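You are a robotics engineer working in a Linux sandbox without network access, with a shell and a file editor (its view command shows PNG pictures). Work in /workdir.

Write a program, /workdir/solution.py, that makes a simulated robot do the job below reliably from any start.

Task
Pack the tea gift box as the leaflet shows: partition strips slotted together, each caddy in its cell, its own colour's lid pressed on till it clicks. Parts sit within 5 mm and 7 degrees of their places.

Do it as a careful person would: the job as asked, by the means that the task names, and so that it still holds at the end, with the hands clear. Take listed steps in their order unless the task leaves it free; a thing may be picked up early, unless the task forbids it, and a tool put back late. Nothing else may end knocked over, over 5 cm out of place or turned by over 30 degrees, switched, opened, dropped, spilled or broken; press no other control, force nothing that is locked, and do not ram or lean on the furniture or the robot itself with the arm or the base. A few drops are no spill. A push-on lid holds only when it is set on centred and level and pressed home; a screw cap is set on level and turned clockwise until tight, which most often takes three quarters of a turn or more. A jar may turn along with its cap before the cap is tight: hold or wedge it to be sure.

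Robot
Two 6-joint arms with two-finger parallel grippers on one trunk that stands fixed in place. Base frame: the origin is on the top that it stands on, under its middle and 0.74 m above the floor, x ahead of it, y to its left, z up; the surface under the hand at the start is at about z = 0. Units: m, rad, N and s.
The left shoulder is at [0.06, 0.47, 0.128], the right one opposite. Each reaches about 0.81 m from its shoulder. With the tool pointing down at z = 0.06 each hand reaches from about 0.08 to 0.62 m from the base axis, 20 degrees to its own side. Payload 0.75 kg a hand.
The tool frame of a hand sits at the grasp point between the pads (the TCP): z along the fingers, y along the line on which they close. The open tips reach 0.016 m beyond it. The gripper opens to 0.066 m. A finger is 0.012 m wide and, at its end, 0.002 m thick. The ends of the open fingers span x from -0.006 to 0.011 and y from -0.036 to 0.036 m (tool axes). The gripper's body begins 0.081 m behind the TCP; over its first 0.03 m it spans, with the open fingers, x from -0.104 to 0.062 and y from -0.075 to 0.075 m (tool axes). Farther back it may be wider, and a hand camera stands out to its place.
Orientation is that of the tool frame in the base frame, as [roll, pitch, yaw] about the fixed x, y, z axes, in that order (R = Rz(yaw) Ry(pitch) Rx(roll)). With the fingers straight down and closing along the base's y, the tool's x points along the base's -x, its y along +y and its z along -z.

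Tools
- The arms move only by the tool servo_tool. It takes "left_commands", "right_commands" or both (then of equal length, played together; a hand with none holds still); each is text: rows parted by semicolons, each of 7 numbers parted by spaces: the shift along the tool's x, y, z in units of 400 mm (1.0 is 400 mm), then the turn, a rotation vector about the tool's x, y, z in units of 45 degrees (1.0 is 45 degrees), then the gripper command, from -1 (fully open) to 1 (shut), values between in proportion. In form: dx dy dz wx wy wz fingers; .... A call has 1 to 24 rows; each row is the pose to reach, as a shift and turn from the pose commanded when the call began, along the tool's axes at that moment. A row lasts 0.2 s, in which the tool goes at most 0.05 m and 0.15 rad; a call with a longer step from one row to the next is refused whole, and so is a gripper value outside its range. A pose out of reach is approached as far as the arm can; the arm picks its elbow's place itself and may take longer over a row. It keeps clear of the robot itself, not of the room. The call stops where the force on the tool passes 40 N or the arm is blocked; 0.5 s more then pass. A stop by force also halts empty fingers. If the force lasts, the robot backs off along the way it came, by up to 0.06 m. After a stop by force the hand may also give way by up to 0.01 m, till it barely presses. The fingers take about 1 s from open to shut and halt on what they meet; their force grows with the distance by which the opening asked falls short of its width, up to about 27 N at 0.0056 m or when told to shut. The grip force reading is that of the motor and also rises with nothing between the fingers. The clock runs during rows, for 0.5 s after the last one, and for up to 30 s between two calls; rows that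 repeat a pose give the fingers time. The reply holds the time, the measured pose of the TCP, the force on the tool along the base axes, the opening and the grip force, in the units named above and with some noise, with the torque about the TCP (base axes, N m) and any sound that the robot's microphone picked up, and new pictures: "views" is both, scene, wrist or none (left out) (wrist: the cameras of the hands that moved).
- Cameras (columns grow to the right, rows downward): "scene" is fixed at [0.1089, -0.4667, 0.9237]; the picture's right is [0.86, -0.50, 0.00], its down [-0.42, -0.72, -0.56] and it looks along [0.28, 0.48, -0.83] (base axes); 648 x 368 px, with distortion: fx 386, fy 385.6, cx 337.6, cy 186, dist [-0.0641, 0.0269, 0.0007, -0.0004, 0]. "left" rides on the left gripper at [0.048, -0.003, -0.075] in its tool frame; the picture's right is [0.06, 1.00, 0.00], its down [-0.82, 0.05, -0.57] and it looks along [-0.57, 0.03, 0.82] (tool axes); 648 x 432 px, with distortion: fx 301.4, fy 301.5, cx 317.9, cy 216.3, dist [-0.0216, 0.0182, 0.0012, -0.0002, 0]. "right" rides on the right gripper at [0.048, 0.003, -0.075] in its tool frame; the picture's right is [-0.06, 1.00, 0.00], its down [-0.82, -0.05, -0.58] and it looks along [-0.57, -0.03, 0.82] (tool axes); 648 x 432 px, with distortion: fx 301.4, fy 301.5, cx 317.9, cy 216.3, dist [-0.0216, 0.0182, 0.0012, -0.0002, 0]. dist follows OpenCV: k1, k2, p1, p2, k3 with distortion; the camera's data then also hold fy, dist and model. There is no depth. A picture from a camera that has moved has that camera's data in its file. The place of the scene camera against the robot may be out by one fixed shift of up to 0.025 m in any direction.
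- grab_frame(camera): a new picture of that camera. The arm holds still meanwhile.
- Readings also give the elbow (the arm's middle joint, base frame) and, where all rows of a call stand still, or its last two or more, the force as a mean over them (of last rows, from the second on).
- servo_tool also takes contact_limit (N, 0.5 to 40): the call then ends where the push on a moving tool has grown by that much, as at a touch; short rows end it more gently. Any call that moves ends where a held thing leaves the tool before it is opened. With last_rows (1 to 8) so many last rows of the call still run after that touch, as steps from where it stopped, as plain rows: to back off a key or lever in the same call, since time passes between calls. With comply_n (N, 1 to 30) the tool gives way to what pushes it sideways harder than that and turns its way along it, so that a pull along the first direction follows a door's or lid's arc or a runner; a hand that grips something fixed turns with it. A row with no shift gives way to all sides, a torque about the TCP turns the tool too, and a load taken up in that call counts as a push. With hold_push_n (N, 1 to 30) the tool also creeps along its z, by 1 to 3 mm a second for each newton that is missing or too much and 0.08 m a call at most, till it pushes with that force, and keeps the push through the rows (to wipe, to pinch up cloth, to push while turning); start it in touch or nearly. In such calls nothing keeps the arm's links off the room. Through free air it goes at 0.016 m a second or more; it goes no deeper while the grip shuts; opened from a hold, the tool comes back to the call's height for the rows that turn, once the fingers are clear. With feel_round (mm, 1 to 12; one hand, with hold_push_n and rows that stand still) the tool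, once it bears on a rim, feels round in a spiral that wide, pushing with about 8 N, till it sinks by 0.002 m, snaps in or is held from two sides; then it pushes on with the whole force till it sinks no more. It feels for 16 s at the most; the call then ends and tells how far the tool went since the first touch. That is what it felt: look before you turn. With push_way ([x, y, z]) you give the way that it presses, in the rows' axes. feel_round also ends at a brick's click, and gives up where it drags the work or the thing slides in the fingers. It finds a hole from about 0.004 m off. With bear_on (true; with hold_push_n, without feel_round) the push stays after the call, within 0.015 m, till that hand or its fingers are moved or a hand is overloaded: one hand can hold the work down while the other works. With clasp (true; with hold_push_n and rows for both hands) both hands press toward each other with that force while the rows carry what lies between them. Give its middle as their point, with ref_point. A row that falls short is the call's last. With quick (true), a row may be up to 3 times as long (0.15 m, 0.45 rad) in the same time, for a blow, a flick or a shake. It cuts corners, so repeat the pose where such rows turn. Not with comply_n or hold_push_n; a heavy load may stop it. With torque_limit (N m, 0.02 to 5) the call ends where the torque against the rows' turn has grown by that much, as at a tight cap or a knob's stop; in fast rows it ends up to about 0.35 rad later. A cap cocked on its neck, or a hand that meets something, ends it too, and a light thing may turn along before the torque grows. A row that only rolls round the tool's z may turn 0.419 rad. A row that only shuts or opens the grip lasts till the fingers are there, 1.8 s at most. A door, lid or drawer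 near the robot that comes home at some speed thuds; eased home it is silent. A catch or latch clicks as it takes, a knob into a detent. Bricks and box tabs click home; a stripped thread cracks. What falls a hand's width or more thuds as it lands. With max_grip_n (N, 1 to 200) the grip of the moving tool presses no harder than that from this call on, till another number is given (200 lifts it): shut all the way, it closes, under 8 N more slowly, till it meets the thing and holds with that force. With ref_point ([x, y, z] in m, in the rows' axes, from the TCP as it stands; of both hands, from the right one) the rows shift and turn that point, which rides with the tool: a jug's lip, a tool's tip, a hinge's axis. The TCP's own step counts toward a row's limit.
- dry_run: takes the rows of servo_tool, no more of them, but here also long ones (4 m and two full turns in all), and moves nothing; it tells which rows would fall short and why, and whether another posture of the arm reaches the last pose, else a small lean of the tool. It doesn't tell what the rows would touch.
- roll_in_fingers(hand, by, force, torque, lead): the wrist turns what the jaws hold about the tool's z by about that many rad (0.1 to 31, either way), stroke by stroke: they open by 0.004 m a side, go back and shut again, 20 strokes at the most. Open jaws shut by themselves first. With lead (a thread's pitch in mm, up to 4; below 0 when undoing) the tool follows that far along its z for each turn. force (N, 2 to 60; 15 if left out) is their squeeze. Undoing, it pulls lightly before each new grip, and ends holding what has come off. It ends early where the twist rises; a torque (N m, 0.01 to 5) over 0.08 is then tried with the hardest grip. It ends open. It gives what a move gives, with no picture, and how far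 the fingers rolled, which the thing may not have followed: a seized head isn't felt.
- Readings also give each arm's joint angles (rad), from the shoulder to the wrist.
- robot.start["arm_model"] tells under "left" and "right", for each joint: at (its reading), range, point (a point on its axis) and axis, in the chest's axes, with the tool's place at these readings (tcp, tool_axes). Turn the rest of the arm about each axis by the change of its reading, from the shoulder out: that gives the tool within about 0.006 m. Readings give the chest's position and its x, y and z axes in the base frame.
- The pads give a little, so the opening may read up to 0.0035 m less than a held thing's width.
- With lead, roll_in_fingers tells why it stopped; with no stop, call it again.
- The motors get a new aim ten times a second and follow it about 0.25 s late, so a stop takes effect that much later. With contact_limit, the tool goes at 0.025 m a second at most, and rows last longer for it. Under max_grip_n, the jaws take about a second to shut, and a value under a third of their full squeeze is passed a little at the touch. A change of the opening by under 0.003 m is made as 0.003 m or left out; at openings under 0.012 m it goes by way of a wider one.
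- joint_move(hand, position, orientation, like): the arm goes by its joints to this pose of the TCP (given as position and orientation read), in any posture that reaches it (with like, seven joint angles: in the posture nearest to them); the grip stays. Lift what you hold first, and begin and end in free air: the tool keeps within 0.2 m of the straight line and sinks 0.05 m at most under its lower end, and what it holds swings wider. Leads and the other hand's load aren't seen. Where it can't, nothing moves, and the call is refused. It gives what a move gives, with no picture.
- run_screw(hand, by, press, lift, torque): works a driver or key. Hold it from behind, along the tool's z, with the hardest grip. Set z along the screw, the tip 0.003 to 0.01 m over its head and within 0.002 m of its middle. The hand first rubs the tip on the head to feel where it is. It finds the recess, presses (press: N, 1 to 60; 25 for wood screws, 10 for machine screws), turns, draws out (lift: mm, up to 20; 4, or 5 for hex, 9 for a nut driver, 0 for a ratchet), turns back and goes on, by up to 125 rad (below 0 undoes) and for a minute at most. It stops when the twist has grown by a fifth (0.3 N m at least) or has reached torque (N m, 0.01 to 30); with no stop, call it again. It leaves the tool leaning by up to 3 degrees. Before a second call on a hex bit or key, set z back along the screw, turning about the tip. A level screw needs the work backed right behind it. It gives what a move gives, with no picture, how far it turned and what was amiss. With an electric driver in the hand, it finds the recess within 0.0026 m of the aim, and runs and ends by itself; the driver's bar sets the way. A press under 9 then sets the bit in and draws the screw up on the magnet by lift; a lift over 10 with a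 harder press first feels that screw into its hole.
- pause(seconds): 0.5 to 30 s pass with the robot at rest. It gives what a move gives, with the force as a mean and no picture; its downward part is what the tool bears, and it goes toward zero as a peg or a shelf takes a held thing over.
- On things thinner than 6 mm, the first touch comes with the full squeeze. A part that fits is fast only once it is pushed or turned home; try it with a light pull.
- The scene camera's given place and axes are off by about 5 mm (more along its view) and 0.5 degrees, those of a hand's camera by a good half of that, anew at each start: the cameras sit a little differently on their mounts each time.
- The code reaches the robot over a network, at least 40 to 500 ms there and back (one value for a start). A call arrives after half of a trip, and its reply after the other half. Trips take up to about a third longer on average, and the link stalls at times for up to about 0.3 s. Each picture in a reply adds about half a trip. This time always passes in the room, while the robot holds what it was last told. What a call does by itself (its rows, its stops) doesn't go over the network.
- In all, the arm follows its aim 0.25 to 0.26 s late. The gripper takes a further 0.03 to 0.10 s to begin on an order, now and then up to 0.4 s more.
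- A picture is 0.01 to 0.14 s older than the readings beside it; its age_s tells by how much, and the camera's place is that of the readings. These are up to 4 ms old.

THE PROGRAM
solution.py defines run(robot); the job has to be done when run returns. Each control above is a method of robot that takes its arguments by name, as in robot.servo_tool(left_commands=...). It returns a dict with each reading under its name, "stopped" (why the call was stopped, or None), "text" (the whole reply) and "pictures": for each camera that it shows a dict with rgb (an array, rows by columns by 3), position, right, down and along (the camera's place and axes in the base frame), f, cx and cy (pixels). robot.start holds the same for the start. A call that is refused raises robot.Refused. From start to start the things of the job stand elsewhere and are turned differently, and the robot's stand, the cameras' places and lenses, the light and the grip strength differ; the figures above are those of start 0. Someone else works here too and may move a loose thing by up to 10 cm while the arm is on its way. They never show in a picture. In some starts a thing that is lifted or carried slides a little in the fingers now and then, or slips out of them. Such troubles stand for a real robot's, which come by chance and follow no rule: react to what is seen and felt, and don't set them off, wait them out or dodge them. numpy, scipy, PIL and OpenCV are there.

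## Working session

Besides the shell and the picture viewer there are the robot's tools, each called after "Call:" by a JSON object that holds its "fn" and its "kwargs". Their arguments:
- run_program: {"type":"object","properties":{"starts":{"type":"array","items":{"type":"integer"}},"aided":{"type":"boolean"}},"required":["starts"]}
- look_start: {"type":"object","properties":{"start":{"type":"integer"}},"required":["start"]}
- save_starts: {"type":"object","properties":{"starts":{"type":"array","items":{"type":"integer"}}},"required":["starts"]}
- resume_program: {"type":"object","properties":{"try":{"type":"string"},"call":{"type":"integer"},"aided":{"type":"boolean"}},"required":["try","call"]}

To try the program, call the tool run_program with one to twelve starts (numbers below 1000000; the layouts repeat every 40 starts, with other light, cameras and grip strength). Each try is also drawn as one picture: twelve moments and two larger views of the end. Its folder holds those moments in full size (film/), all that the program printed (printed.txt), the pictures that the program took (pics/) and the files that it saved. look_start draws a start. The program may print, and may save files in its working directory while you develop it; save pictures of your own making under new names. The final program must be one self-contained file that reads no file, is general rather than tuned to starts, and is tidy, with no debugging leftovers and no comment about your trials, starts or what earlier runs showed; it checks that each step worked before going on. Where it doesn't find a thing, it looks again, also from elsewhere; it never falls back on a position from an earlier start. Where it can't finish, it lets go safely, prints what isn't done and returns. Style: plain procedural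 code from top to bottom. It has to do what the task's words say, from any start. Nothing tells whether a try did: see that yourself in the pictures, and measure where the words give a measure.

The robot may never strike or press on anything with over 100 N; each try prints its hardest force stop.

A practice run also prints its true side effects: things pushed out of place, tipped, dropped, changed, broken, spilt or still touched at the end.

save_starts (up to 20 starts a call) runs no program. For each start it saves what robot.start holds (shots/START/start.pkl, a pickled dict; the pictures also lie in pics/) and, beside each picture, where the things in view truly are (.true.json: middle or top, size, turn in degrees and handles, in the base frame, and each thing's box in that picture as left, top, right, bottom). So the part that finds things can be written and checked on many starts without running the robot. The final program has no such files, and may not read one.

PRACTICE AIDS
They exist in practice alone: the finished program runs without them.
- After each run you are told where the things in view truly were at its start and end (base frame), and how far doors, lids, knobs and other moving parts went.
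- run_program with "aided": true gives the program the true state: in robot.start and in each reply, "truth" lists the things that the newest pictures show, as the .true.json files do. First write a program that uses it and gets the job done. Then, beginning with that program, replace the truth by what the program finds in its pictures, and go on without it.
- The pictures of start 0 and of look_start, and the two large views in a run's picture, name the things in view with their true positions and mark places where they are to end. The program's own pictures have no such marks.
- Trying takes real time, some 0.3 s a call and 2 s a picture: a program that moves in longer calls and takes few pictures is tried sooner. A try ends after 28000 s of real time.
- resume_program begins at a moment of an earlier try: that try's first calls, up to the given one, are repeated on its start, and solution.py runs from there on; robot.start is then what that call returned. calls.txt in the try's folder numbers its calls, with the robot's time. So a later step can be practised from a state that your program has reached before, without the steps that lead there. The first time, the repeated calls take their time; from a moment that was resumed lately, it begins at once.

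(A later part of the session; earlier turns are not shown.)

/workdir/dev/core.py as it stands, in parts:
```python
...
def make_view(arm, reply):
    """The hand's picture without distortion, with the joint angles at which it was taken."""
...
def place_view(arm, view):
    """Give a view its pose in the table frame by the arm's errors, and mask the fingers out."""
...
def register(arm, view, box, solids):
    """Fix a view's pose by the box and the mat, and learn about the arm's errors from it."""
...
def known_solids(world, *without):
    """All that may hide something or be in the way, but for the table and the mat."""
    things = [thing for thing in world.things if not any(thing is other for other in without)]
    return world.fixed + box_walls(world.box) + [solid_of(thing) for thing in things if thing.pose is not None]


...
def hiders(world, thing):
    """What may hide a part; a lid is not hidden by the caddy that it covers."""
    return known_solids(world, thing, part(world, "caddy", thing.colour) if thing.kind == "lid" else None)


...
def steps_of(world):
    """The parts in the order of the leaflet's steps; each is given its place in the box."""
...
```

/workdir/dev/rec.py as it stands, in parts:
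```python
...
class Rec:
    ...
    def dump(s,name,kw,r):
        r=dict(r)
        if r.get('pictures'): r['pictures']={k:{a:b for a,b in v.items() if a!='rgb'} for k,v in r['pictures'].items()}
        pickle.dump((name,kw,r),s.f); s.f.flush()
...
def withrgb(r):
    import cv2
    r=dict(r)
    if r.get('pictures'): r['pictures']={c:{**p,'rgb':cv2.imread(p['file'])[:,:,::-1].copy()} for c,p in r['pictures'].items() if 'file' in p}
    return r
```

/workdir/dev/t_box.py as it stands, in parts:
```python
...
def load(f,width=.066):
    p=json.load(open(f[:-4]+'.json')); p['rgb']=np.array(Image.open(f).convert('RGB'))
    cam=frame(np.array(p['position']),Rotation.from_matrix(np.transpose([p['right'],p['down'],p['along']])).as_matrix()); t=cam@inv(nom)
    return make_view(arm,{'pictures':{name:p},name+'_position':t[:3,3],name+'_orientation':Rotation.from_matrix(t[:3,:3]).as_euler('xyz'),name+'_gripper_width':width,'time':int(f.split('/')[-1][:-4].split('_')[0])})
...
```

```bash
cd /workdir/dev; cat s/80_work.py
```

```text
# ---------------------------------------------------------------- looking

def newest_view(arm):
    if arm.name not in (arm.reply.get("pictures") or {}):
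        take(arm, arm.robot.grab_frame(camera=arm.name))
    return make_view(arm, arm.reply)


def lose(thing):
    """Mark a part as one that has to be searched for."""
    thing.pose, thing.last_seen = None, thing.pose


def fit_box(world, view, load, slack, reaches):
    """Fit the box to a view, letting it slide on the mat by about slack millimetres."""
    prior = loosely([slack * MM, slack * MM, 0.01 * MM], [1e-4, 1e-4, slack * 0.4 * DEG])
    return align([view], box_outline, world.box, prior, reaches, known_solids(world, load))


def move_box(world, pose):
    """The box stands loose on the mat: follow it, and with it what it holds."""
    for thing in world.things:
        if thing.pose is not None and in_box(thing.pose[:3, 3]):
            thing.pose = pose @ inv(world.box) @ thing.pose
    world.box = pose


def look(world, arm):
    """Take in the hand's newest picture: where its load sits in the fingers, where the hand and the box really are."""
    view = newest_view(arm)
    place_view(arm, view)
    if arm.held:
        find_grip(arm, view)
    near = norm(view.camera[:2, 3] - world.box[:2, 3]) < 0.2
    if near:
        steady = fit_box(world, view, arm.held, 1, (5, 3, 2))
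        pushed = fit_box(world, view, arm.held, 5, (24, 16, 11, 7, 5, 3, 2))
        if pushed.count > 60 and pushed.share > max(steady.share + 0.25, 0.7):
            note("SLID", gap(pushed.pose, world.box)[[0, 1, 5]] / [MM, MM, DEG], steady.share, pushed.share)
            move_box(world, pushed.pose)
    registered = register(arm, view, world.box, known_solids(world, arm.held))
    arm.bias = gap(view.camera @ inv(arm.mount), true_pose(arm.errors, view.q))
    note("look", registered, arm.bias / [MM, MM, MM, DEG, DEG, DEG])
    if registered and near:
        fit = fit_box(world, view, arm.held, 1, (5, 3, 2))
        note("box", fit.count, fit.share, gap(fit.pose, np.eye(4))[[0, 1, 5]] / [MM, MM, DEG])
        if fit.count > 30 and fit.share > 0.5:
            move_box(world, fit.pose)
    return view


def find_grip(arm, view):
    """Fit the held part's pose in the tool frame, and mask the part out of the view."""
    thing, grip, pads = arm.held, arm.grip, frame(PAD)
    own = Record(**{**vars(view), "camera": arm.mount})
    if is_strip(thing):
        arm.grip = find_droop(thing, arm.first_grip, own)
    else:
        outline = partial(seen_from, inv(pads) @ grip, partial(outline_of, thing))
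        tight = loosely(np.array([0.5, 0.3, 0.5]) * MM, np.array([0.4, 0.6, 0.4]) * DEG)
        loose = loosely(np.array([3, 0.3, 3]) * MM, np.array([0.4, 5, 0.4]) * DEG)
        steady = align([own], outline, pads, tight, (6, 4, 3, 2))
        slid = align([own], outline, pads, loose, (24, 16, 11, 7, 4, 3, 2))
        arm.grip = (slid if slid.share > steady.share + 0.12 else steady).pose @ inv(pads) @ grip
        note("grip", steady.count, steady.share, slid.share, gap(arm.grip, grip) / [MM, MM, MM, DEG, DEG, DEG], gap(slid.pose, pads) / [MM, MM, MM, DEG, DEG, DEG])
    points = apply(arm.grip, part_points(thing))
    pixels, depth = project(own, points)
    mask = np.zeros(view.free.shape, np.uint8)
    cv2.fillConvexPoly(mask, cv2.convexHull(np.int32(pixels[depth > 0.02])), 1)
    view.free = view.free & (cv2.dilate(mask, np.ones((13, 13), np.uint8)) == 0)


def calibrate(world, arm):
    """Take an arm's pictures of the whole table and learn its errors from them. Gives the views."""
    views = []
    for stand in BOX_STANDS + TABLE_STANDS:
        move(arm, stand_pose(arm, stand), step=0.04, picture=True)
        views.append(newest_view(arm))
        reset_command(arm)
    move(arm, stand_pose(arm, REST_STAND))
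    find_mount(arm, views)
    for first in views:
        place_view(arm, first)
        box = find_box(first)
        if box is not None:
            break
    else:
        raise Hopeless("the box was not found")
    centre_on(arm, box)
    for view in [first] + views + views:
        register(arm, view, world.box, known_solids(world))
    if len(arm.sightings) < 4:
        raise Hopeless(f"the {arm.name} hand could not tell where it is")
    balance(arm, views)
    note("calibrated", arm.name, len(arm.sightings))
    return views


def survey(world):
    """Calibrate both arms, read the leaflet and find all parts; those not found are searched for later."""
    for arm in world.arms:
        reset_command(arm)
        move(arm, stand_pose(arm, REST_STAND))
    views = [view for arm in world.arms for view in calibrate(world, arm)]
    world.layout, sure, leaflet = read_leaflet(views)
    for arm, stand in product(world.arms, LEAFLET_STANDS):
        if sure < 0.3:
            travel(world, arm, stand_pose(arm, stand), picture=True)
            views.append(look(world, arm))
            world.layout, sure, leaflet = read_leaflet(views)
    note("leaflet", sure, "".join(colour[:3] for colour in world.layout), leaflet[0][1, 3])
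    if sure < 0.1:
        raise Hopeless("the leaflet could not be read")
    left, right = (arm.errors[13:16] * [1, 1, 0] for arm in world.arms)
    world.fixed += [leaflet, (frame(left), ARM_BASE, True), (frame(right), ARM_BASE, True),
                    (frame((left + right) / 2 - SHOULDER["left"][0] * X), POST, True)]
    for thing in filter(is_strip, world.things):
        thing.pose = measure_strip(thing, thing.pose, views, known_solids(world, thing)).pose
    locate([thing for thing in world.things if thing.pose is None], views, known_solids(world))
    note("found", [(t.kind[0] + t.colour, round(float(t.score), 2) if t.pose is not None else None) for t in world.things[4:]])


def review(world, things, views):
    """Bring resting parts' poses up to date where the views show them; a part that has gone gets None."""
    for thing in things:
        in_front = hiders(world, thing)
        fit = refine(thing, thing.pose, views, in_front, (9, 6, 4, 3, 2))
        if fit.score > 0.4 and norm(gap(fit.pose, thing.pose)[:3]) > 3 * MM:
            note("moved", thing.kind, thing.colour, fit.score, gap(fit.pose, thing.pose) / [MM, MM, MM, DEG, DEG, DEG])
            thing.pose = fit.pose
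        elif fit.score < 0.15 and fit.count > 45 and paint_match(thing, thing.pose[None], views, in_front)[1] > 0.7:
            note("gone", thing.kind, thing.colour, fit.score, fit.count)
            lose(thing)


def search_for(world, thing):
    """Look for a part, first where it was last seen, then around there, then over the whole table."""
    views, spot = [], thing.last_seen[:3, 3]
    for arm in sorted(world.arms, key=lambda arm: norm(arm.errors[13:16] - spot)):
        spread_fingers(arm, FULL_OPENING)
        stands = [stand_pose(arm, stand) for stand in BOX_STANDS + TABLE_STANDS]
        stands.sort(key=lambda pose: norm((pose[:3, 3] + pose[:3, 2] * pose[2, 3] - spot)[:2]))
        for count, stand in enumerate(stands, 1):
            travel(world, arm, stand, picture=True)
            views.append(look(world, arm))
            if is_strip(thing):
                fit = measure_strip(thing, thing.last_seen, views, known_solids(world))
                found = count > 3 and fit.score > 0.3
            else:
                fit = refine_either_way(thing, thing.last_seen, views, hiders(world, thing), (9, 6, 4, 3, 2))
                found = count > 1 and fit.score > 0.55
            if found:
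                thing.pose = fit.pose
                return
            if count in (4, 8, len(stands)):
                review(world, loose_parts(world), views)
                missing = [other for other in world.things if other.pose is None and not is_strip(other)]
                locate(missing, views, known_solids(world))
                note("search", [(t.kind, t.colour, (float(t.score), t.pose[:3, 3] / MM, t.pose[:3, 2]) if t.pose is not None else None) for t in missing])
                if thing.pose is not None and (thing.score > 0.5 or len(views) == 2 * len(stands)):
                    return
                thing.pose = None
    raise Trouble(f"the {thing.colour} {thing.kind} was not found")


# ---------------------------------------------------------------- handling

def go(world, arm, goal, picture=False):
    """Take an arm through free air to a pose, if need be by way of its place of rest."""
    reset_command(arm)
    start, rest, load = true_pose(arm.errors, arm.aim), stand_pose(arm, REST_STAND), (arm.held, arm.grip)
    route = plan_route(world, arm, start, goal, *load)
    if route is None:
        halves = [plan_route(world, arm, *ends, *load) for ends in ((start, rest), (rest, goal))]
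        if None in halves:
            raise Trouble("the way is not free")
        route = halves[0] + halves[1]
    if not move(arm, *route, step=0.025 if arm.held else 0.035, picture=picture):
        raise Trouble("the arm was stopped on its way")


def travel(world, arm, goal, picture=False):
    """Take an arm to a pose, after parking the other one."""
    for other in world.arms:
        rest = stand_pose(other, REST_STAND)
        if other is not arm and norm(gap(rest, tool_pose(other))[:3]) > 0.02:
            go(world, other, rest)
    go(world, arm, goal, picture)


def aimed(arm, pose):
    """The pose to ask for, given how far the hand was last seen to be from where it was thought to be."""
    return nudged(pose, -arm.bias)


def sight(world, arm, thing):
    """Look at a resting part and bring its pose up to date. Gives the view."""
    view = look(world, arm)
    if is_strip(thing):
        fit = find_cut_face(thing, thing.pose, view)
        thing.mottle = mottle_along(thing, fit.pose[None], view)[0]
    else:
        in_front = hiders(world, thing)
        fit = refine(thing, thing.pose, [view], in_front, (14, 9, 6, 4, 3, 2))
        if thing.kind == "caddy" and fit.pose[2, 2] > 0.5 and neck_match(fit.pose, [view], in_front) < 0.2:
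            fit.score = fit.share = 0.0
    note("sight", arm.bias[:3] / MM, fit.count, fit.share, fit.score, gap(fit.pose, thing.pose) / [MM, MM, MM, DEG, DEG, DEG])
    if fit.score > 0.2 or (fit.share > 0.55 and fit.count > 25):
        thing.pose = fit.pose
    elif not thing.done:
        lose(thing)
        raise Trouble("it is not where it was")
    if covers(world, thing):
        part(world, "caddy", thing.colour).pose[:2, 3] = thing.pose[:2, 3]
    return view


def covers(world, thing):
    """Whether this is a lid that sits on its caddy."""
    if thing.kind != "lid":
        return False
    caddy = part(world, "caddy", thing.colour)
    return caddy.done and apart(thing.pose, raised(caddy.pose, LID_SEAT)) < 0.009


def centred(thing, grip):
    """A part's pose in the tool frame once the pads have drawn it to their middle and squared it up."""
    axis = grip[:3, 0 if is_strip(thing) else 2]
    wanted = Y * np.sign(axis[1]) if is_strip(thing) else unit(axis * [1, 0, 1])
    return nudged(grip, np.r_[-grip[1, 3] * Y, np.cross(axis, wanted)])


def pick(world, arm, thing, grasp, wary):
    """Take a part and lift it; a wary hand first checks that the part's neighbours are still where they were."""
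    planned = thing.pose
    spread_fingers(arm, SPREAD_FINGERS[thing.kind] if is_strip(thing) else FULL_OPENING)
    travel(world, arm, viewpoint(thing.pose @ grasp, VIEW_HEIGHT), picture=True)
    view = sight(world, arm, thing)
    near = [other for other in loose_parts(world) if other is not thing and norm(gap(other.pose, planned)[:3]) < 0.11]
    review(world, near if wary else [], [view])
    if any(other.pose is None for other in near) or apart(thing.pose, planned) > 0.007:
        raise Trouble("something has been moved")
    spread_fingers(arm, SPREAD_FINGERS[thing.kind])
    entry = apply(thing.pose, part_points(thing))[:, 2].max() - (thing.pose @ grasp @ frame(TIP * Z))[2, 3]
    move(arm, aimed(arm, raised(thing.pose @ grasp, entry + 0.014)), step=0.02, picture=True)
    sight(world, arm, thing)
    if apart(thing.pose, planned) > 0.009:
        raise Trouble("it has been moved")
    if descend(arm, aimed(arm, thing.pose @ grasp), entry) > 4 * MM:
        raise Trouble("the fingers met something")
    set_fingers(arm, 0)
    note("width", opening(arm), arm.reply[arm.name + "_gripper_force"])
    if abs(opening(arm) + MM - 2 * HALF[thing.kind][0]) > min(4 * MM, HALF[thing.kind][0]):
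        raise Trouble("the fingers missed it")
    arm.held = thing
    arm.grip = arm.first_grip = centred(thing, inv(nudged(tool_pose(arm), arm.bias)) @ thing.pose)
    note("GRIP", arm.name, thing.kind, thing.colour, list(np.round(arm.grip.ravel(), 5).tolist()))
    rise(arm, headroom(thing, thing.pose), 0.012)


def seat_of(world, thing):
    """The pose at which a part belongs; a loose lid belongs on its caddy, wherever in its cell that stands."""
    seat = world.box @ thing.place
    if thing.kind == "lid" and not thing.clicked:
        seat[:2, 3] = part(world, "caddy", thing.colour).pose[:2, 3]
    return seat


def set_down(world, arm, goal):
    """Set the held part down on the table."""
    travel(world, arm, raised(goal @ inv(arm.grip), headroom(arm.held, goal)))
    entry = 0.012 if is_strip(arm.held) else 0.0
    move(arm, aimed(arm, raised(goal, entry + 0.014) @ inv(arm.grip)), step=0.015, picture=True)
    look(world, arm)
    descend(arm, aimed(arm, goal @ inv(arm.grip)), entry)
    let_go(arm, goal)


def insert(world, arm, goal):
    """Put the held part into its seat, turned as at this goal, and look how it sits."""
    thing, entry = arm.held, ENTRY[arm.held.kind]
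    spin, arm.heard = frame(turn=(inv(seat_of(world, thing)) @ goal)[:3, :3]), ""
    travel(world, arm, raised(goal @ inv(arm.grip), headroom(thing, goal)))
    for aside in np.array([[0, 0, 0], [0, 0, 0], [1, 1, 0], [-1, -1, 0], [1, -1, 0], [-1, 1, 0]]) * MM:
        move(arm, aimed(arm, raised(goal, entry + 0.014) @ inv(arm.grip)), step=0.015, picture=True)
        look(world, arm)
        goal = seat_of(world, thing) @ spin
        short = descend(arm, aimed(arm, shifted(goal, aside) @ inv(arm.grip)), entry)
        if short < max(entry / 4, 4 * MM) or "snap" in arm.heard:
            break
        note("JAM", short / MM)
        rise(arm, entry + 0.020 - short)
        reset_command(arm)
    else:
        raise Trouble("it does not go in")
    let_go(arm, goal)
    thing.clicked |= "snap" in arm.heard
    spread_fingers(arm, FULL_OPENING)
    move(arm, viewpoint(goal @ inv(arm.grip), VIEW_HEIGHT), step=0.02, picture=True)
    sight(world, arm, thing)


def press(world, arm, lid):
    """Bear down on a lid with the fingertips, ever harder till it clicks."""
    turn = tool_pose(arm)[:3, :3]
    touch = aimed(arm, frame(lid.pose[:3, 3] + HALF["lid"][2] * Z - turn @ [0.006, 0, TIP], turn))
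    spread_fingers(arm, 0.014)
    move(arm, raised(touch, 0.016), step=0.02)
    descend(arm, touch, 0.0)
    lever = gap(forward(arm.aim + 1e-5 * np.eye(6)), forward(arm.aim))[:, 2] / 1e-5
    for load in range(8, 52, 4):
        leads = -np.array([[load - 2], [load]]) * lever / STIFFNESS + arm.way * friction(arm.aim)
        free = play(arm, np.tile(arm.aim, (2, 1)), leads)
        slid = gap(touch, tool_pose(arm))
        note("press", load, push(arm), slid / [MM, MM, MM, DEG, DEG, DEG], arm.heard)
        if not free or "snap" in arm.heard or push(arm) > 33 or norm(slid[:3]) > 0.008:
            break
        arm.aim = joints_for(arm, shifted(true_pose(arm.errors, arm.aim), slid[:3] * [0.5, 0.5, 0]))
    if free:
        play(arm, np.tile(arm.aim, (4, 1)), -np.linspace(load, 0, 5)[1:, None] * lever / STIFFNESS)
    lid.clicked = "snap" in arm.heard
    lid.pose = raised(lid.pose, -MM * lid.clicked)
    move(arm, viewpoint(touch, 0.025), step=0.01)
    spread_fingers(arm, FULL_OPENING)
    reset_command(arm)
    move(arm, viewpoint(touch, VIEW_HEIGHT - 0.012), step=0.02, picture=True)
    sight(world, arm, lid)


def rolling_touch(caddy):
    """The tool pose at which the fingertips lie just behind the top of a lying caddy, clear of the wall."""
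    x, y, z = caddy.pose[:3, 3]
    tips = np.array([min(x + 0.022, TABLE_BACK - 0.009), y, z + 0.016])
    return pointing(tips, 0.0, 52 * DEG) @ frame([-0.009, 0, -TIP])


def hand_to_roll(world, thing):
    """The arm that can get at a caddy that lies by the wall; None for any other part, or if there is no room."""
    if thing.kind != "caddy" or abs(thing.pose[2, 2]) > 0.5 or thing.pose[0, 3] < TABLE_BACK - 0.08:
        return None
    stroke = np.array([rolling_touch(thing), viewpoint(rolling_touch(thing), 0.06)])
    room = clearance(stroke, hand_points(FULL_OPENING), known_solids(world, thing)).min()
    return next((arm for arm in world.arms if room > MM and in_reach(arm, stroke).all()), None)


def roll_from_wall(world, arm, caddy):
    """No finger fits behind a caddy that lies along the wall: lay the fingertips on it and roll it forward."""
    spread_fingers(arm, FULL_OPENING)
    travel(world, arm, viewpoint(rolling_touch(caddy), 0.06), picture=True)
    sight(world, arm, caddy)
    spread_fingers(arm, 0.016)
    move(arm, aimed(arm, raised(rolling_touch(caddy), 0.022)), step=0.015)
    descend(arm, aimed(arm, rolling_touch(caddy)), 0.008)
    start = true_pose(arm.errors, arm.aim)
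    move(arm, shifted(start, -0.03 * X), shifted(start, np.array([-0.07, 0, 0.06])), step=0.01)
    lose(caddy)


def let_go(arm, pose):
    """Leave the held part at this pose: open the fingers a little and draw them up."""
    thing, arm.held = arm.held, None
    thing.pose = pose
    set_fingers(arm, 2 * HALF[thing.kind][0] + 0.011)
    rise(arm, 0.03, 0.008)
    reset_command(arm)


def clear_hands(world):
    """After trouble: take a part that is still held back to where it came from, and lift the hands clear."""
    for arm in world.arms:
        thing = arm.held
        if thing:
            rise(arm, headroom(thing, tool_pose(arm) @ arm.grip))
            set_down(world, arm, thing.pose)
            lose(thing)
        if tool_pose(arm)[2, 3] < 0.12:
            set_fingers(arm, max(opening(arm), 0.012) + 0.008)
            rise(arm, 0.13 - tool_pose(arm)[2, 3])


def finished(world, thing):
    """Whether a part sits in its place, and a lid has clicked."""
    return apart(seat_of(world, thing), thing.pose) < 0.005 and (thing.clicked or thing.kind != "lid")


def carry(world, plan, wary):
    """Make one move of a part: into its seat, or to a free place on the table."""
    thing, arm, grasp, stop = plan.thing, plan.arm, plan.grasp, plan.stop
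    note("plan", thing.kind, thing.colour, arm.name, describe(thing.pose @ grasp), describe(stop @ grasp))
    arm.snags.append(thing.pose @ grasp)
    if in_box(stop[:3, 3]) and thing.kind == "lid" and not covers(world, thing):
        spread_fingers(arm, FULL_OPENING)
        travel(world, arm, viewpoint(stop @ grasp, VIEW_HEIGHT), picture=True)
        sight(world, arm, part(world, "caddy", thing.colour))
    pick(world, arm, thing, grasp, wary)
    arm.snags[-1] = stop @ grasp
    if not in_box(stop[:3, 3]):
        set_down(world, arm, stop)
    else:
        insert(world, arm, stop)
        if covers(world, thing) and not thing.clicked:
            press(world, arm, thing)
        if not finished(world, thing):
            raise Trouble("it does not sit right")
    arm.snags.pop()


def bring(world, thing):
    """Bring a part to its place, and try again after trouble. Gives up after too many tries."""
    troubles = 0
    for arm in world.arms:
        arm.snags = []
    for _ in range(14):
        try:
            if troubles:
                clear_hands(world)
            for other in sorted(world.things, key=lambda other: other is thing):
                if other.pose is None and (other is thing or other.searches < 2):
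                    other.searches += 1
                    search_for(world, other)
            thing.done = finished(world, thing)
            if thing.done or troubles > 5:
                return
            seat = seat_of(world, thing)
            plan = plan_move(world, thing, seat)
            if plan is None and (arm := hand_to_roll(world, thing)):
                roll_from_wall(world, arm, thing)
                continue
            plan = plan or plan_clearing(world, thing) or plan_move(world, thing, seat, needed=-3 * MM)
            if plan is None:
                lose(thing)
                raise Trouble("no hand can take it there")
            carry(world, plan, wary=troubles == 0)
        except (Trouble, world.arms[0].robot.Refused) as trouble:
            print(f"{thing.colour} {thing.kind}: {trouble}")
            note("TROUBLE", trouble)
            troubles += 1
            if thing.pose is None and thing.searches > 4:
                return
```

```bash
cd /workdir/dev; cat off.py; echo ------; cat t_w1.py; echo ------; cat t_w4.py; echo -----; cat x_dev.py; echo ----; cat build.py; cat ed.py; cat st.py; ls /workdir/runs | tail -30; df -h /workdir | tail -1
```

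```text
import pickle,rec,sys,types,glob,numpy as np,cv2
import core; from core import *
core.note=lambda *a:None
OS=520
np.set_printoptions(linewidth=200,suppress=True,precision=2)
def world_at(run,step):
    d=glob.glob(f'/workdir/runs/{run}*')[0]
    return pickle.load(open(f'{d}/w{step:02d}.pkl','rb'))
def view_at(L,k,world,reg=True):
    r=rec.withrgb(L[k][2]); arm=[a for a in world.arms if a.name in r['pictures']][0]
    arm.reply=r; v=make_view(arm,r); place_view(arm,v)
    if reg: v.registered=register(arm,v,world.box,solids(world))
    return arm,v
def rectify(v,z,xr,yr,s=6000,pose=np.eye(4)):
    x,y=np.meshgrid(np.arange(xr[1],xr[0],-1/s),np.arange(yr[1],yr[0],-1/s),indexing='ij')
    P=np.stack([x,y,0*x+z],-1)@pose[:3,:3].T+pose[:3,3]
    return np.uint8(np.clip(sample(v.image,project(v,P)[0]),0,255))[:,:,::-1].copy(),lambda a,b:(int((yr[1]-b)*s),int((xr[1]-a)*s))
def overlay(v,thing,pose,S=(),z=3,half=90,im=None):
    eye=v.camera[:3,3]; o=edges_in(pose,outline_of(thing,(eye-pose[:3,3])@pose[:3,:3])); o=o[~hidden(S,eye,o[:,:3])]
    pts,n,miss,st=find_edges(v,o,2); px=project(v,pts)[0]
    im=cv2.resize(np.uint8(np.clip(v.image,0,255))[:,:,::-1],None,fx=z,fy=z,interpolation=cv2.INTER_CUBIC)
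    for p,m,s in zip(px,miss,st): cv2.circle(im,tuple(np.int32((p+.5)*z)),2,(0,255,0) if s>7 and abs(m)<1.2 else (0,0,255),-1)
    c=np.int32(project(v,pose[:3,3])[0]*z); im=cv2.copyMakeBorder(im,*[400]*4,0); c=np.clip(c,0,[648*z,432*z])+400
    return cv2.resize(im[c[1]-half*z:c[1]+half*z,c[0]-half*z:c[0]+half*z],(OS,OS),interpolation=cv2.INTER_AREA)
def grid(ims,n=4):
    ims=ims+[0*ims[0]]*(-len(ims)%n); cv2.imwrite('/workdir/tmp/a.png',np.vstack([np.hstack(ims[i:i+n]) for i in range(0,len(ims),n)]))

import json
def pic_view(path,world,reg=True,width=0.066,load=None):
    j=json.load(open(path[:-4]+'.json')); name='left' if 'left' in path.split('/')[-1] else 'right'
    arm=[a for a in world.arms if a.name==name][0]
    j['rgb']=cv2.imread(path)[:,:,::-1].copy()
    r={'pictures':{name:j},name+'_position':[0,0,0],name+'_orientation':[0,0,0],name+'_gripper_width':width,'time':hash(path)%100000}
    v=make_view(arm,r); place_view(arm,v)
    if reg: v.registered=register(arm,v,world.box,known_solids(world,load))
    return arm,v
------
from off import *
w,n=pickle.load(open('/workdir/runs/038_start4006/w16.pkl','rb'))
P='/workdir/runs/037_start4006/pics/'
lid=part(w,'lid','white'); print(lid.pose[:3,3]/MM)
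ims=[]
for names in (['607_right','608_right'],['620_right','621_right','622_right','623_right','626_right','627_right']):
    V=[pic_view(P+n+'.png',w)[1] for n in names]
    if names[0].startswith('620'):
        lid.pose=None; locate([lid],V[:4],known_solids(w)); print('located',lid.pose[:3,3]/MM,lid.score)
    for n,v in list(zip(names,V))[-2:]:
        fit=refine(lid,lid.pose,[v],hiders(w,lid),(14,9,6,4,3,2)); print(n,fit.count,round(fit.share,2),round(fit.score,2),fit.pose[:3,3]/MM,fit.pose[:3,2])
        lid.pose=fit.pose; ims.append(overlay(v,lid,fit.pose,half=95))
cv2.imwrite('/workdir/tmp/a.png',np.vstack([np.hstack(ims[:2]),np.hstack(ims[2:])]))
------
from off import *
w,n=pickle.load(open('/workdir/runs/038_start4032/w19.pkl','rb'))
P='/workdir/runs/037_start4032/pics/'
lid=part(w,'lid','black'); cad=part(w,'caddy','black'); lid.pose=None
a=w.arms[1]
for n in ['678','679','691','698']:
    a,v=pic_view(P+n+'_right.png',w,width=0.046 if n=='691' else 0.066)
    tool=v.camera@inv(a.mount); b=fit_box(w,v,None,1,(5,3,2)); w.box=b.pose
    print(n,v.registered,'read',forward(v.q)[:3,3]+SHOULDER['right'],'bias',gap(tool,true_pose(a.errors,v.q))[:3]/MM,'box',b.pose[:2,3]/MM,round(b.share,2),'pads-place',(inv(b.pose)@tool@frame(PAD)-cad.place)[:3,3]/MM)
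    if n=='679':
        for r in ((14,9,6,4,3,2),(6,4,3,2)):
          for d in ([0,0],[1,0],[0,1],[-1,0],[0,-1]):
            p=b.pose@cad.place; p[:2,3]+=np.array([0.8,-1.1])*MM+np.array(d)*MM
            f=refine(cad,p,[v],known_solids(w,cad),r); print('   ',r[0],d,round(f.share,2),round(neck_match(f.pose,[v],known_solids(w,cad)),2),(inv(b.pose)@f.pose-cad.place)[:3,3]/MM)
r={'right_position': [0.3753, -0.132, 0.0912], 'right_orientation': [3.102, -0.017, -2.332]}
print('638',(inv(w.box)@true_pose(a.errors,inverse(read_pose(a,r)))@frame(PAD)-cad.place)[:3,3]/MM)
-----
import sys, pickle, json, os, time as _t
sys.path.insert(0,'/workdir/dev'); import rec
np.set_printoptions(linewidth=200,suppress=True,precision=1)
LOG=[None,None]
def note(*a):
    if LOG[0] is None: LOG[0]=open('log.txt','w')
    print(f"[{LOG[1].n if LOG[1] else 0}]",*[f"{x:.3g}" if isinstance(x,float) else x for x in a],file=LOG[0],flush=True)
def describe(p):
    h,pi,r=Rotation.from_matrix(p[:3,:3]@np.diag([-1.,1,-1])).as_euler('ZYX',degrees=True)
    return f"({p[0,3]*1e3:.0f},{p[1,3]*1e3:.0f},{p[2,3]*1e3:.0f} h{h:.0f} l{-pi:.0f} r{r:.0f})"
def save_world(world,k,n):
    arms=world.arms; keep=[(a.robot,a.reply) for a in arms]
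    for a in arms: a.robot=None; a.reply={x:y for x,y in a.reply.items() if x!='pictures'}
    pickle.dump((world,n),open(f'w{k:02d}.pkl','wb'))
    for a,(r,p) in zip(arms,keep): a.robot=r; a.reply=p
def run(robot):
    try: run_(robot)
    except Exception as e:
        import traceback; note('CRASH',repr(e)); traceback.print_exc(file=LOG[0]); LOG[0].flush()
def run_(robot):
    cfg=json.load(open('/workdir/dev/cfg.json'))
    robot=rec.Rec(robot); LOG[1]=robot
    if robot.start['time']>0:
        world,robot.n=pickle.load(open(cfg['resume'],'rb'))
        for a in world.arms: a.robot=robot
        first=int(cfg['resume'][-6:-4])
    else:
        world=make_world(robot); survey(world); first=0
        if cfg.get('flip'):
            keep=[t for t in world.things[4:12] if abs(t.pose[2,2])<.5][:1]
            for t in keep: t.pose=t.pose@frame(-NECK_HEIGHT*Z,about(0,np.pi))
            cfg['skip']=[k for k,t in enumerate(steps_of(world)) if k>3 and t is not keep[0]]
    for k,thing in enumerate(steps_of(world)):
        if k<first or k in cfg.get('skip',[]): continue
        save_world(world,k,robot.n)
        if k>=cfg.get('last',99): break
        note('STEP',k,thing.kind,thing.colour,'t',max(a.reply['time'] for a in world.arms),'cpu',_t.process_time())
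        bring(world,thing)
        if not thing.done: note('CRASH','not done'); withdraw(world); return
    save_world(world,20,robot.n); note('DONE','t',max(a.reply['time'] for a in world.arms),'cpu',_t.process_time())
    withdraw(world)
----
import glob,sys,re
def src(): return ''.join(open(f).read() for f in sorted(glob.glob('/workdir/dev/s/*.py')))
def stripped(): return ''.join(l for l in src().splitlines(True) if not re.match(r'\s*note\(',l))
if __name__=='__main__':
    s=src(); open('/workdir/dev/core.py','w').write(s)
    if len(sys.argv)>1:
        if sys.argv[1]=='final': s=stripped()
        else:
            for f in sys.argv[1:]: s+='\n\n'+open(f'/workdir/dev/{f}.py').read()
        open('/workdir/solution.py','w').write(s.rstrip()+'\n')
def sub(p,a,b,n=1):
    p=p if p.endswith('.py') else [f for f in __import__('glob').glob('/workdir/dev/s/*.py') if f.split('/')[-1].startswith(p)][0]
    s=open(p).read(); assert s.count(a)>=1,(p,a); open(p,'w').write(s.replace(a,b) if n==0 else s.replace(a,b,n))
def func(p,name,new):
    import re,glob
    p=[f for f in glob.glob('/workdir/dev/s/*.py') if f.split('/')[-1].startswith(p)][0]
    s=open(p).read(); a=s.index(f'def {name}('); m=re.search(r'\n\n\n(?=def |# ---|class )',s[a:]); b=a+m.start() if m else len(s.rstrip())
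    open(p,'w').write(s[:a]+new.strip('\n')+s[b:] if new.strip() else s[:a]+s[b:].lstrip('\n'))
import sys,glob,re
for d in sorted(glob.glob(f'/workdir/runs/{sys.argv[1]}_start*'),key=lambda d:int(d.split('start')[-1])):
    try: T=open(d+'/log.txt').read().split('\n')
    except Exception: continue
    ev=[];cur=''
    for l in T:
        m=re.match(r'\[(\d+)\] (\w+) ?(.*)',l)
        if not m: continue
        k,w,rest=m.groups()
        if w=='STEP': p=rest.split(); cur=p[0]+':'+(p[1][0]+p[2][:3])
        elif w=='TROUBLE': ev.append(f'{cur}@{k} {rest[:28]}')
        elif w=='JAM': ev.append(f'{cur}@{k} J{float(rest):.0f}')
        elif w=='STOP': ev.append(f'{cur}@{k} STOP'+(' left' if 'left the' in rest else ' force' if 'force' in rest else ' reach' if 'reach' in rest else rest[:50]))
        elif w in('moved','gone','SLID','FIX','CRASH'): ev.append(f'{cur}@{k} {w} {rest[:14]}')
        elif w=='DONE': ev.append(f'DONE {k} {rest}')
    ev=[e for i,e in enumerate(ev) if not i or re.sub(r'@\d+','',e)!=re.sub(r'@\d+','',ev[i-1])]
    print(d.split('/')[-1],'|',' | '.join(ev), '' if ev and ev[-1].startswith('DONE') else '| LAST '+cur)
033_start3031
033_start3032
033_start3033
033_start3034
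033_start3035
033_start3036
033_start3037
033_start3038
033_start3039
033_start3040
034_start3032
035_start3032
036_start3032
037_start4001
037_start4002
037_start4003
037_start4004
037_start4005
037_start4006
037_start4007
037_start4008
037_start4009
037_start4010
037_start4012
037_start4032
038_start4006
038_start4032
039_start4032
040_start4032
041_start4032
/dev/vda        252G   11G   71G  13% /
```

```bash
cd /workdir/runs; ls 037_start4006 038_start4006; ls 037_start4006/pics | head; ls 038_start4006/pics | head; cat 037_start4006/printed.txt; cat 037_start4032/printed.txt; cat ../dev/rec.py; ls -d */ | wc -l; for d in */; do [ -f $d/log.txt ] && echo -n "$d "; done
```

```text
037_start4006:
calls.txt
film
film.png
pics
printed.txt
solution.py

038_start4006:
calls.txt
film
film.png
log.txt
pics
printed.txt
rec.pkl
solution.py
w00.pkl
w01.pkl
w02.pkl
w03.pkl
w04.pkl
w05.pkl
w06.pkl
w07.pkl
w08.pkl
w09.pkl
w10.pkl
w11.pkl
w12.pkl
w13.pkl
w14.pkl
w15.pkl
w16.pkl
w17.pkl
w18.pkl
w19.pkl
w20.pkl
000_left.json
000_left.png
000_right.json
000_right.png
000_scene.json
000_scene.png
006_left.json
006_left.png
007_left.json
007_left.png
000_left.json
000_left.png
000_right.json
000_right.png
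000_scene.json
000_scene.png
006_left.json
006_left.png
007_left.json
007_left.png
white lid: the fingers missed it
white lid: it is not where it was
white lid: it does not sit right
white lid: the fingers missed it
white lid: it is not where it was
white lid: it does not go in
Not done: white lid
black lid: it is not where it was
The box is packed.
import pickle,traceback
class Rec:
    def __init__(s,robot):
        s.r=robot; s.Refused=robot.Refused; s.start=robot.start; s.f=open('rec.pkl','wb'); s.n=0; s.dump('start',{},robot.start)
    def dump(s,name,kw,r):
        r=dict(r)
        if r.get('pictures'): r['pictures']={k:{a:b for a,b in v.items() if a!='rgb'} for k,v in r['pictures'].items()}
        pickle.dump((name,kw,r),s.f); s.f.flush()
    def __getattr__(s,name):
        def f(**kw):
            r=getattr(s.r,name)(**kw); s.n+=1; s.dump(name,kw,r); return r
        return f
def load(run):
    import glob,cv2,json,numpy as np
    d=glob.glob(f'/workdir/runs/{run}*')[0] if '/' not in run else run
    f=open(d+'/rec.pkl','rb'); L=[]
    while True:
        try: L.append(pickle.load(f))
        except Exception: break
    files={c:sorted(glob.glob(d+f'/pics/*_{c}.png')) for c in ('left','right','scene')}
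    for k,(n,kw,r) in enumerate(L):
        for c,p in (r.get('pictures') or {}).items():
            if files[c]: p['file']=files[c].pop(0)
    return L
def withrgb(r):
    import cv2
    r=dict(r)
    if r.get('pictures'): r['pictures']={c:{**p,'rgb':cv2.imread(p['file'])[:,:,::-1].copy()} for c,p in r['pictures'].items() if 'file' in p}
    return r
160
013_start0/ 014_start0/ 015_start0/ 017_start0/ 017_start1/ 017_start5/ 020_start0/ 020_start2/ 020_start3/ 020_start4/ 020_start5/ 020_start7/ 022_start11/ 022_start13/ 022_start14/ 022_start19/ 022_start34/ 022_start6/ 022_start8/ 022_start9/ 023_start14/ 024_start0/ 024_start1/ 024_start10/ 024_start12/ 024_start13/ 024_start14/ 024_start2/ 024_start3/ 024_start34/ 024_start4/ 024_start5/ 024_start7/ 025_start2/ 025_start4/ 025_start7/ 026_start14/ 026_start15/ 026_start16/ 026_start17/ 026_start18/ 026_start20/ 026_start21/ 026_start22/ 026_start23/ 026_start24/ 026_start25/ 026_start26/ 027_start17/ 027_start27/ 027_start28/ 027_start29/ 027_start30/ 027_start31/ 027_start32/ 027_start33/ 027_start35/ 027_start36/ 027_start37/ 027_start38/ 028_start1006/ 028_start1008/ 028_start1009/ 028_start1011/ 028_start1014/ 028_start1019/ 028_start1023/ 028_start1024/ 028_start17/ 028_start27/ 028_start39/ 028_start4/ 030_start2003/ 031_start2003/ 031_start2012/ 031_start2013/ 031_start2014/ 031_start2015/ 031_start2016/ 034_start3032/ 035_start3032/ 036_start3032/ 038_start4006/ 038_start4032/ 
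```

```bash
cd /workdir/dev; python build.py; python t_w1.py
```

```text
[-272.   -225.59    8.32]
607_right 56 0.66 0.52 [-271.67 -225.42    8.06] [-0. -0.  1.]
608_right 56 0.88 0.69 [-271.19 -225.56    8.76] [ 0. -0.  1.]
located [-311.69 -150.02    8.13] 0.8087431693989071
626_right 56 0.55 0.44 [-311.97 -146.55    8.12] [ 0. -0.  1.]
627_right 56 0.43 0.34 [-312.57 -145.96    8.11] [-0. -0.  1.]
```

View /workdir/tmp/a.png

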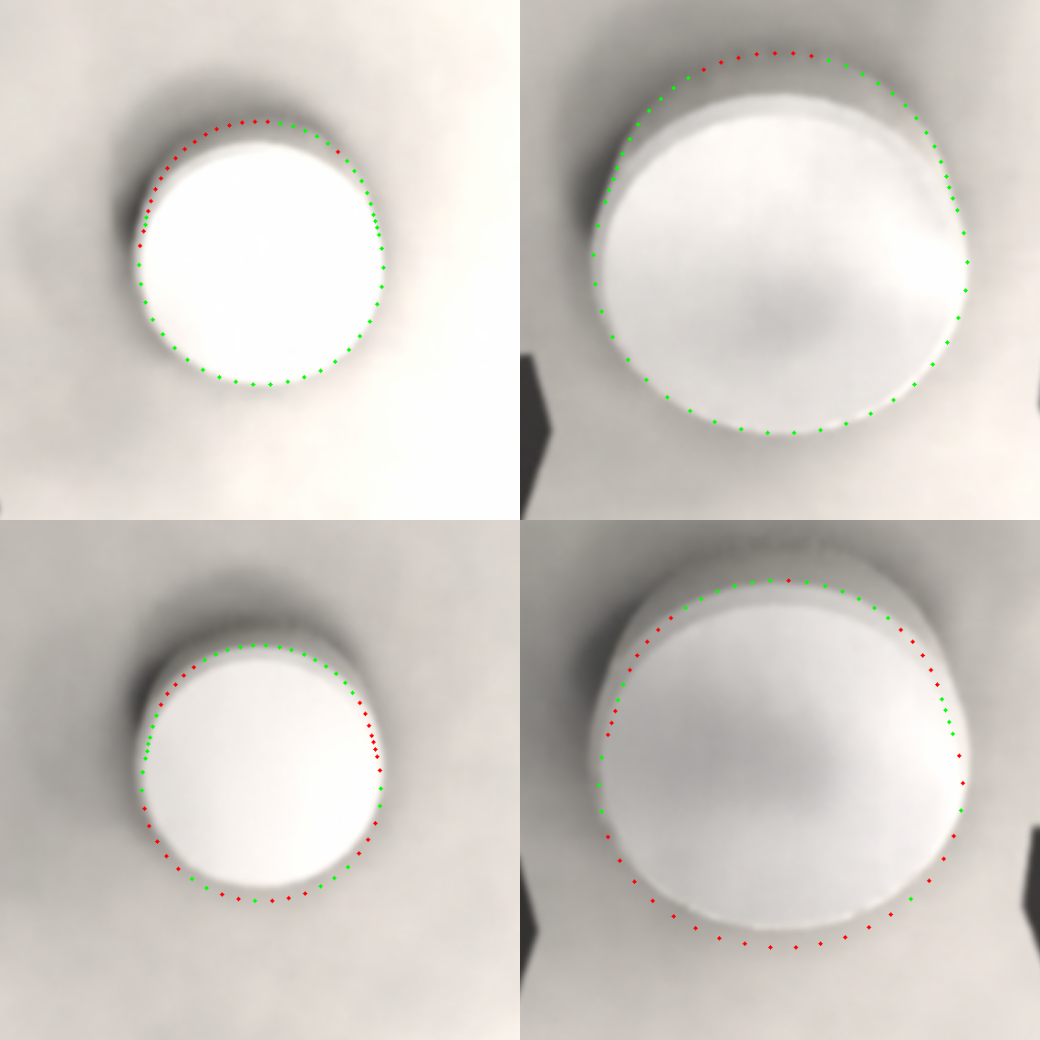

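```bash
cd /workdir/dev; grep -n -A40 "STEP 8 " ../runs/038_start4006/log.txt | cut -c1-170 | head -50; grep -n -A22 "STEP 8 " ../runs/028_start1006/log.txt | cut -c1-170 | head -30
```

```text
195:[280] STEP 8 lid red t 485 cpu 29.3
196-[280] plan lid red right (-28,-170,29 h75 l20 r-0) (27,83,94 h59 l20 r0)
197-[281] look True [ 0.1  0.1  0.1 -0.1 -0.1  0.1]
198-[281] box 34 0.941 [-1.5  0.7 -1. ]
199-[281] sight [0.1 0.1 0.1] 86 0.814 0.693 [-0.  -1.1  0.   0.   0.   0. ]
200-[282] look True [ 0.3  0.   0.5 -0.  -0.1 -0. ]
201-[282] sight [0.3 0.  0.5] 56 0.982 0.775 [ 0.  -0.4  0.9  0.1  0.1 -0. ]
202-[283] look True [ 0.3 -0.6  0.3 -0.1 -0.  -0.1]
203-[283] sight [ 0.3 -0.6  0.3] 56 1 0.789 [-0.  -0.1 -0.  -0.1  0.1  0. ]
204-[286] hover 2 [ 0.2  0.2  0.5  0.2 -0.1 -0.1] [-1.8  0.7  0.2  0.1  0.1  0.2]
205-[288] down [ 1.4 -0.6 -0.1 -0.1 -0.  -0.5] 5.2 [0.2 0.3 0.1]
206-[289] width 0.0455 32
207-[289] GRIP right lid red [-0.24192, -0.90612, -0.34701, 0.00544, -0.96616, 0.25795, 0.0, 0.0, 0.08951, 0.33527, -0.93786, 0.01281, 0.0, 0.0, 0.0, 1.0]
208-[292] grip 42 0.952 0.952 [-0.3 -0.1 -0.2  0.  -0.1 -0. ] [-0.3 -0.1 -0.2  0.  -0.2 -0. ]
209-[292] look True [ 0.2 -0.2  0.3 -0.1 -0.1  0. ]
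210-[292] box 29 0.931 [-1.5  0.5 -1.1]
211-[297] hover 4 [ 0.6 -0.2  0.4  0.2  0.  -0.1] [ 0.5  0.8  2.3  0.3 -0.1 -0.2]
212-[300] down [ 0.1 -1.2 -0.3 -0.5  0.1  0.1] 9.5 [ 0.3 -1.7 -1.3]
213-[303] look True [ 0.1  0.2  0.2  0.  -0.1  0. ]
214-[303] box 36 0.944 [-1.5  0.6 -1.1]
215-[303] sight [0.1 0.2 0.2] 32 1 0.681 [-0.1  1.   0.2  0.  -0.  -0. ]
216-[303] STEP 9 lid orange t 520 cpu 30.1
217-[303] plan lid orange right (-191,-129,28 h165 l4 r-3) (26,26,94 h44 l20 r0)
218-[304] look True [-0.   0.   0.4  0.  -0.   0.1]
219-[304] box 47 0.872 [-1.5  0.7 -1.1]
220-[304] sight [-0.   0.   0.4] 83 0.819 0.694 [ 0.2 -0.1 -0.1  0.  -0.  -0. ]
221-[305] look True [-0.2 -0.2  0.2 -0.   0.  -0. ]
222-[305] sight [-0.2 -0.2  0.2] 56 0.982 0.775 [ 0.6 -0.4  1.6  1.3 -0.6  1.1]
223-[306] look True [ 0.  -0.3  0.  -0.   0.  -0.1]
224-[306] sight [ 0.  -0.3  0. ] 56 0.964 0.761 [-0.  -0.1 -0.  -0.  -1.  -0. ]
225-[308] hover 1 [ 0.4 -0.2  0.8  0.  -0.3  0.1] [-1.1  0.3 -0.1 -0.1 -0.   0.1]
226-[311] down [ 0.7 -0.7  0.7  0.  -0.1 -0.1] 4.9 [-0.7 -0.1  0.2]
227-[312] width 0.0462 32
228-[312] GRIP right lid orange [-0.90811, 0.23827, -0.34433, 0.00628, 0.25379, 0.96726, -0.0, 0.0, 0.33306, -0.08739, -0.93885, 0.01211, 0.0, 0.0, 0.0, 1.0]
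229-[315] grip 43 0.907 0.932 [ 0.2 -0.1 -0.4  0.  -0.4 -0. ] [ 0.2 -0.1 -0.4  0.  -1.1 -0. ]
230-[315] look True [ 0.4 -0.2  0.3 -0.1 -0.1  0. ]
231-[315] box 36 0.889 [-1.6  0.8 -1.1]
232-[323] hover 7 [-0.1 -0.3 -0.3 -0.2  0.  -0.1] [ 1.  -1.2  1.3 -0.1 -0.2 -0.1]
233-[325] down [-0.6  0.2 -0.8  0.1  0.1  0.1] 4 [ 0.5 -0.3 -0.6]
234-[328] look True [-0.  -0.2  0.3 -0.  -0.1  0.1]
235-[328] box 45 0.867 [-1.5  0.8 -1.1]
185:[266] STEP 8 lid red t 483 cpu 38.5
186-[266] plan lid red right (-28,-170,30 h-0 l20 r0) (28,83,94 h60 l20 r-0)
187-[267] box 35 1 [ 0.8  0.7 -0. ]
188-[267] neck 0.479 1
189-[267] sight True [0.  0.1 0. ] 84 0.798 0.677 [ 0.2 -0.9 -0.   0.1 -0.  -0. ]
190-[268] sight True [ 0.2 -0.2 -0.6] 56 0.982 0.775 [-0.4  0.   0.8 -0.1  0.1 -0. ]
191-[269] box 20 1 [ 1.   1.9 -0. ]
192-[269] sight True [ 0.4 -0.6  0.4] 56 0.946 0.746 [-0.1  0.2 -0.  -0.   0.   0. ]
193-[273] hover 3 [-0.  -0.2  0.2 -0.   0.2 -0.1] [ 2.1  0.1  1.9  0.1 -0.  -0.3]
194-[276] down [-1.4  1.  -0.6  0.4 -0.1  0.3] 5.6 [-0.4 -1.2 -0.7]
195-[277] width 0.0463 32.6
196-[277] GRIP right lid red [-0.93919, 0.00281, -0.34339, 0.00585, 0.00299, 1.0, -0.0, 0.0, 0.34339, -0.00103, -0.93919, 0.01282, 0.0, 0.0, 0.0, 1.0]
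197-[280] grip 43 0.791 0.795 [-0.1  0.1 -0.  -0.  -0.1  0. ] [-0.1  0.1  0.1 -0.  -0.3  0. ]
198-[280] box 30 1 [ 0.8  0.5 -0. ]
199-[280] put True [ 0.1 -0.2  0.  -0.1 -0.1  0. ]
200-[282] hover 1 [ 0.   0.   1.2  0.1 -0.1 -0.1] [-0.1 -0.3  1.8  0.  -0.2 -0.1]
201-[284] down [-0.6  0.6  0.1  0.2  0.3 -0.1] 6.3 [-0.5  0.3  1.3]
202-[287] box 34 1 [0.8 0.6 0. ]
203-[287] sight True [ 0.   0.1 -0.1] 32 1 0.681 [ 1.  -0.2  0.1  0.  -0.   0. ]
204-[287] STEP 9 lid orange t 516 cpu 39.3
205-[287] plan lid orange right (-191,-129,28 h165 l4 r-4) (28,27,94 h45 l20 r-0)
206-[288] box 46 0.87 [0.8 0.7 0. ]
207-[288] neck 0.65 1
```

```bash
cd /workdir/dev; cat > t_ds.py <<'EOF'
from off import *
import re,os
D=[]
for d in sorted(glob.glob('/workdir/runs/02[678]_start*')+glob.glob('/workdir/runs/03[18]_start*')):
    if not os.path.exists(d+'/log.txt'): continue
    T=open(d+'/log.txt').read().split('\n'); steps={}; cur=None
    for l in T:
        m=re.match(r'\[(\d+)\] (\w+) ?(.*)',l)
        if not m: continue
        k,w,rest=int(m[1]),m[2],m[3]
        if w=='STEP': cur=int(rest.split()[0]); steps[cur]=[]
        elif cur is not None: steps[cur].append((k,w,rest))
    L=rec.load(d)
    for s,ev in steps.items():
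        if s not in (8,9,10,11,16,17,18,19): continue
        if sum(w=='plan' for _,w,_ in ev)!=1 or any(w in('TROUBLE','CRASH','moved','gone') for _,w,_ in ev): continue
        S=[k for k,w,_ in ev if w=='sight']; G=[(k,r) for k,w,r in ev if w=='GRIP']; g=[k for k,w,_ in ev if w=='grip']
        if len(S)<4 or not os.path.exists(f'{d}/w{s+1:02d}.pkl'): continue
        for tag,k,ws in (('far',S[1],s),('near',S[2],s),('on',S[-1],s+1)):
            try:
                w,_=pickle.load(open(f'{d}/w{ws:02d}.pkl','rb'))
                lid=steps_of(w)[s]
                r=rec.withrgb(L[k][2]); arm=[a for a in w.arms if a.name in r['pictures']][0]
                arm.reply=r; v=make_view(arm,r); place_view(arm,v); register(arm,v,w.box,known_solids(w))
                v.image=np.uint8(np.clip(v.image+.5,0,255)); v.free=np.packbits(v.free)
                D.append((d.split('/')[-1],s,tag,k,v,lid,hiders(w,lid)))
            except Exception as e: print(d,s,tag,repr(e)); break
print(len(D)); pickle.dump(D,open('/workdir/tmp/lids.pkl','wb'))
EOF
time python t_ds.py 2>&1 | tail -8; ls -la /workdir/tmp/lids.pkl; free -g | head -2
```

```text
987
-rw-r--r-- 1 agent agent 870987956 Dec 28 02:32 /workdir/tmp/lids.pkl
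               total        used        free      shared  buff/cache   available
Mem:               3           0           1           0           1           3
real	1m29.548s
user	1m22.023s
sys	0m6.633s
```

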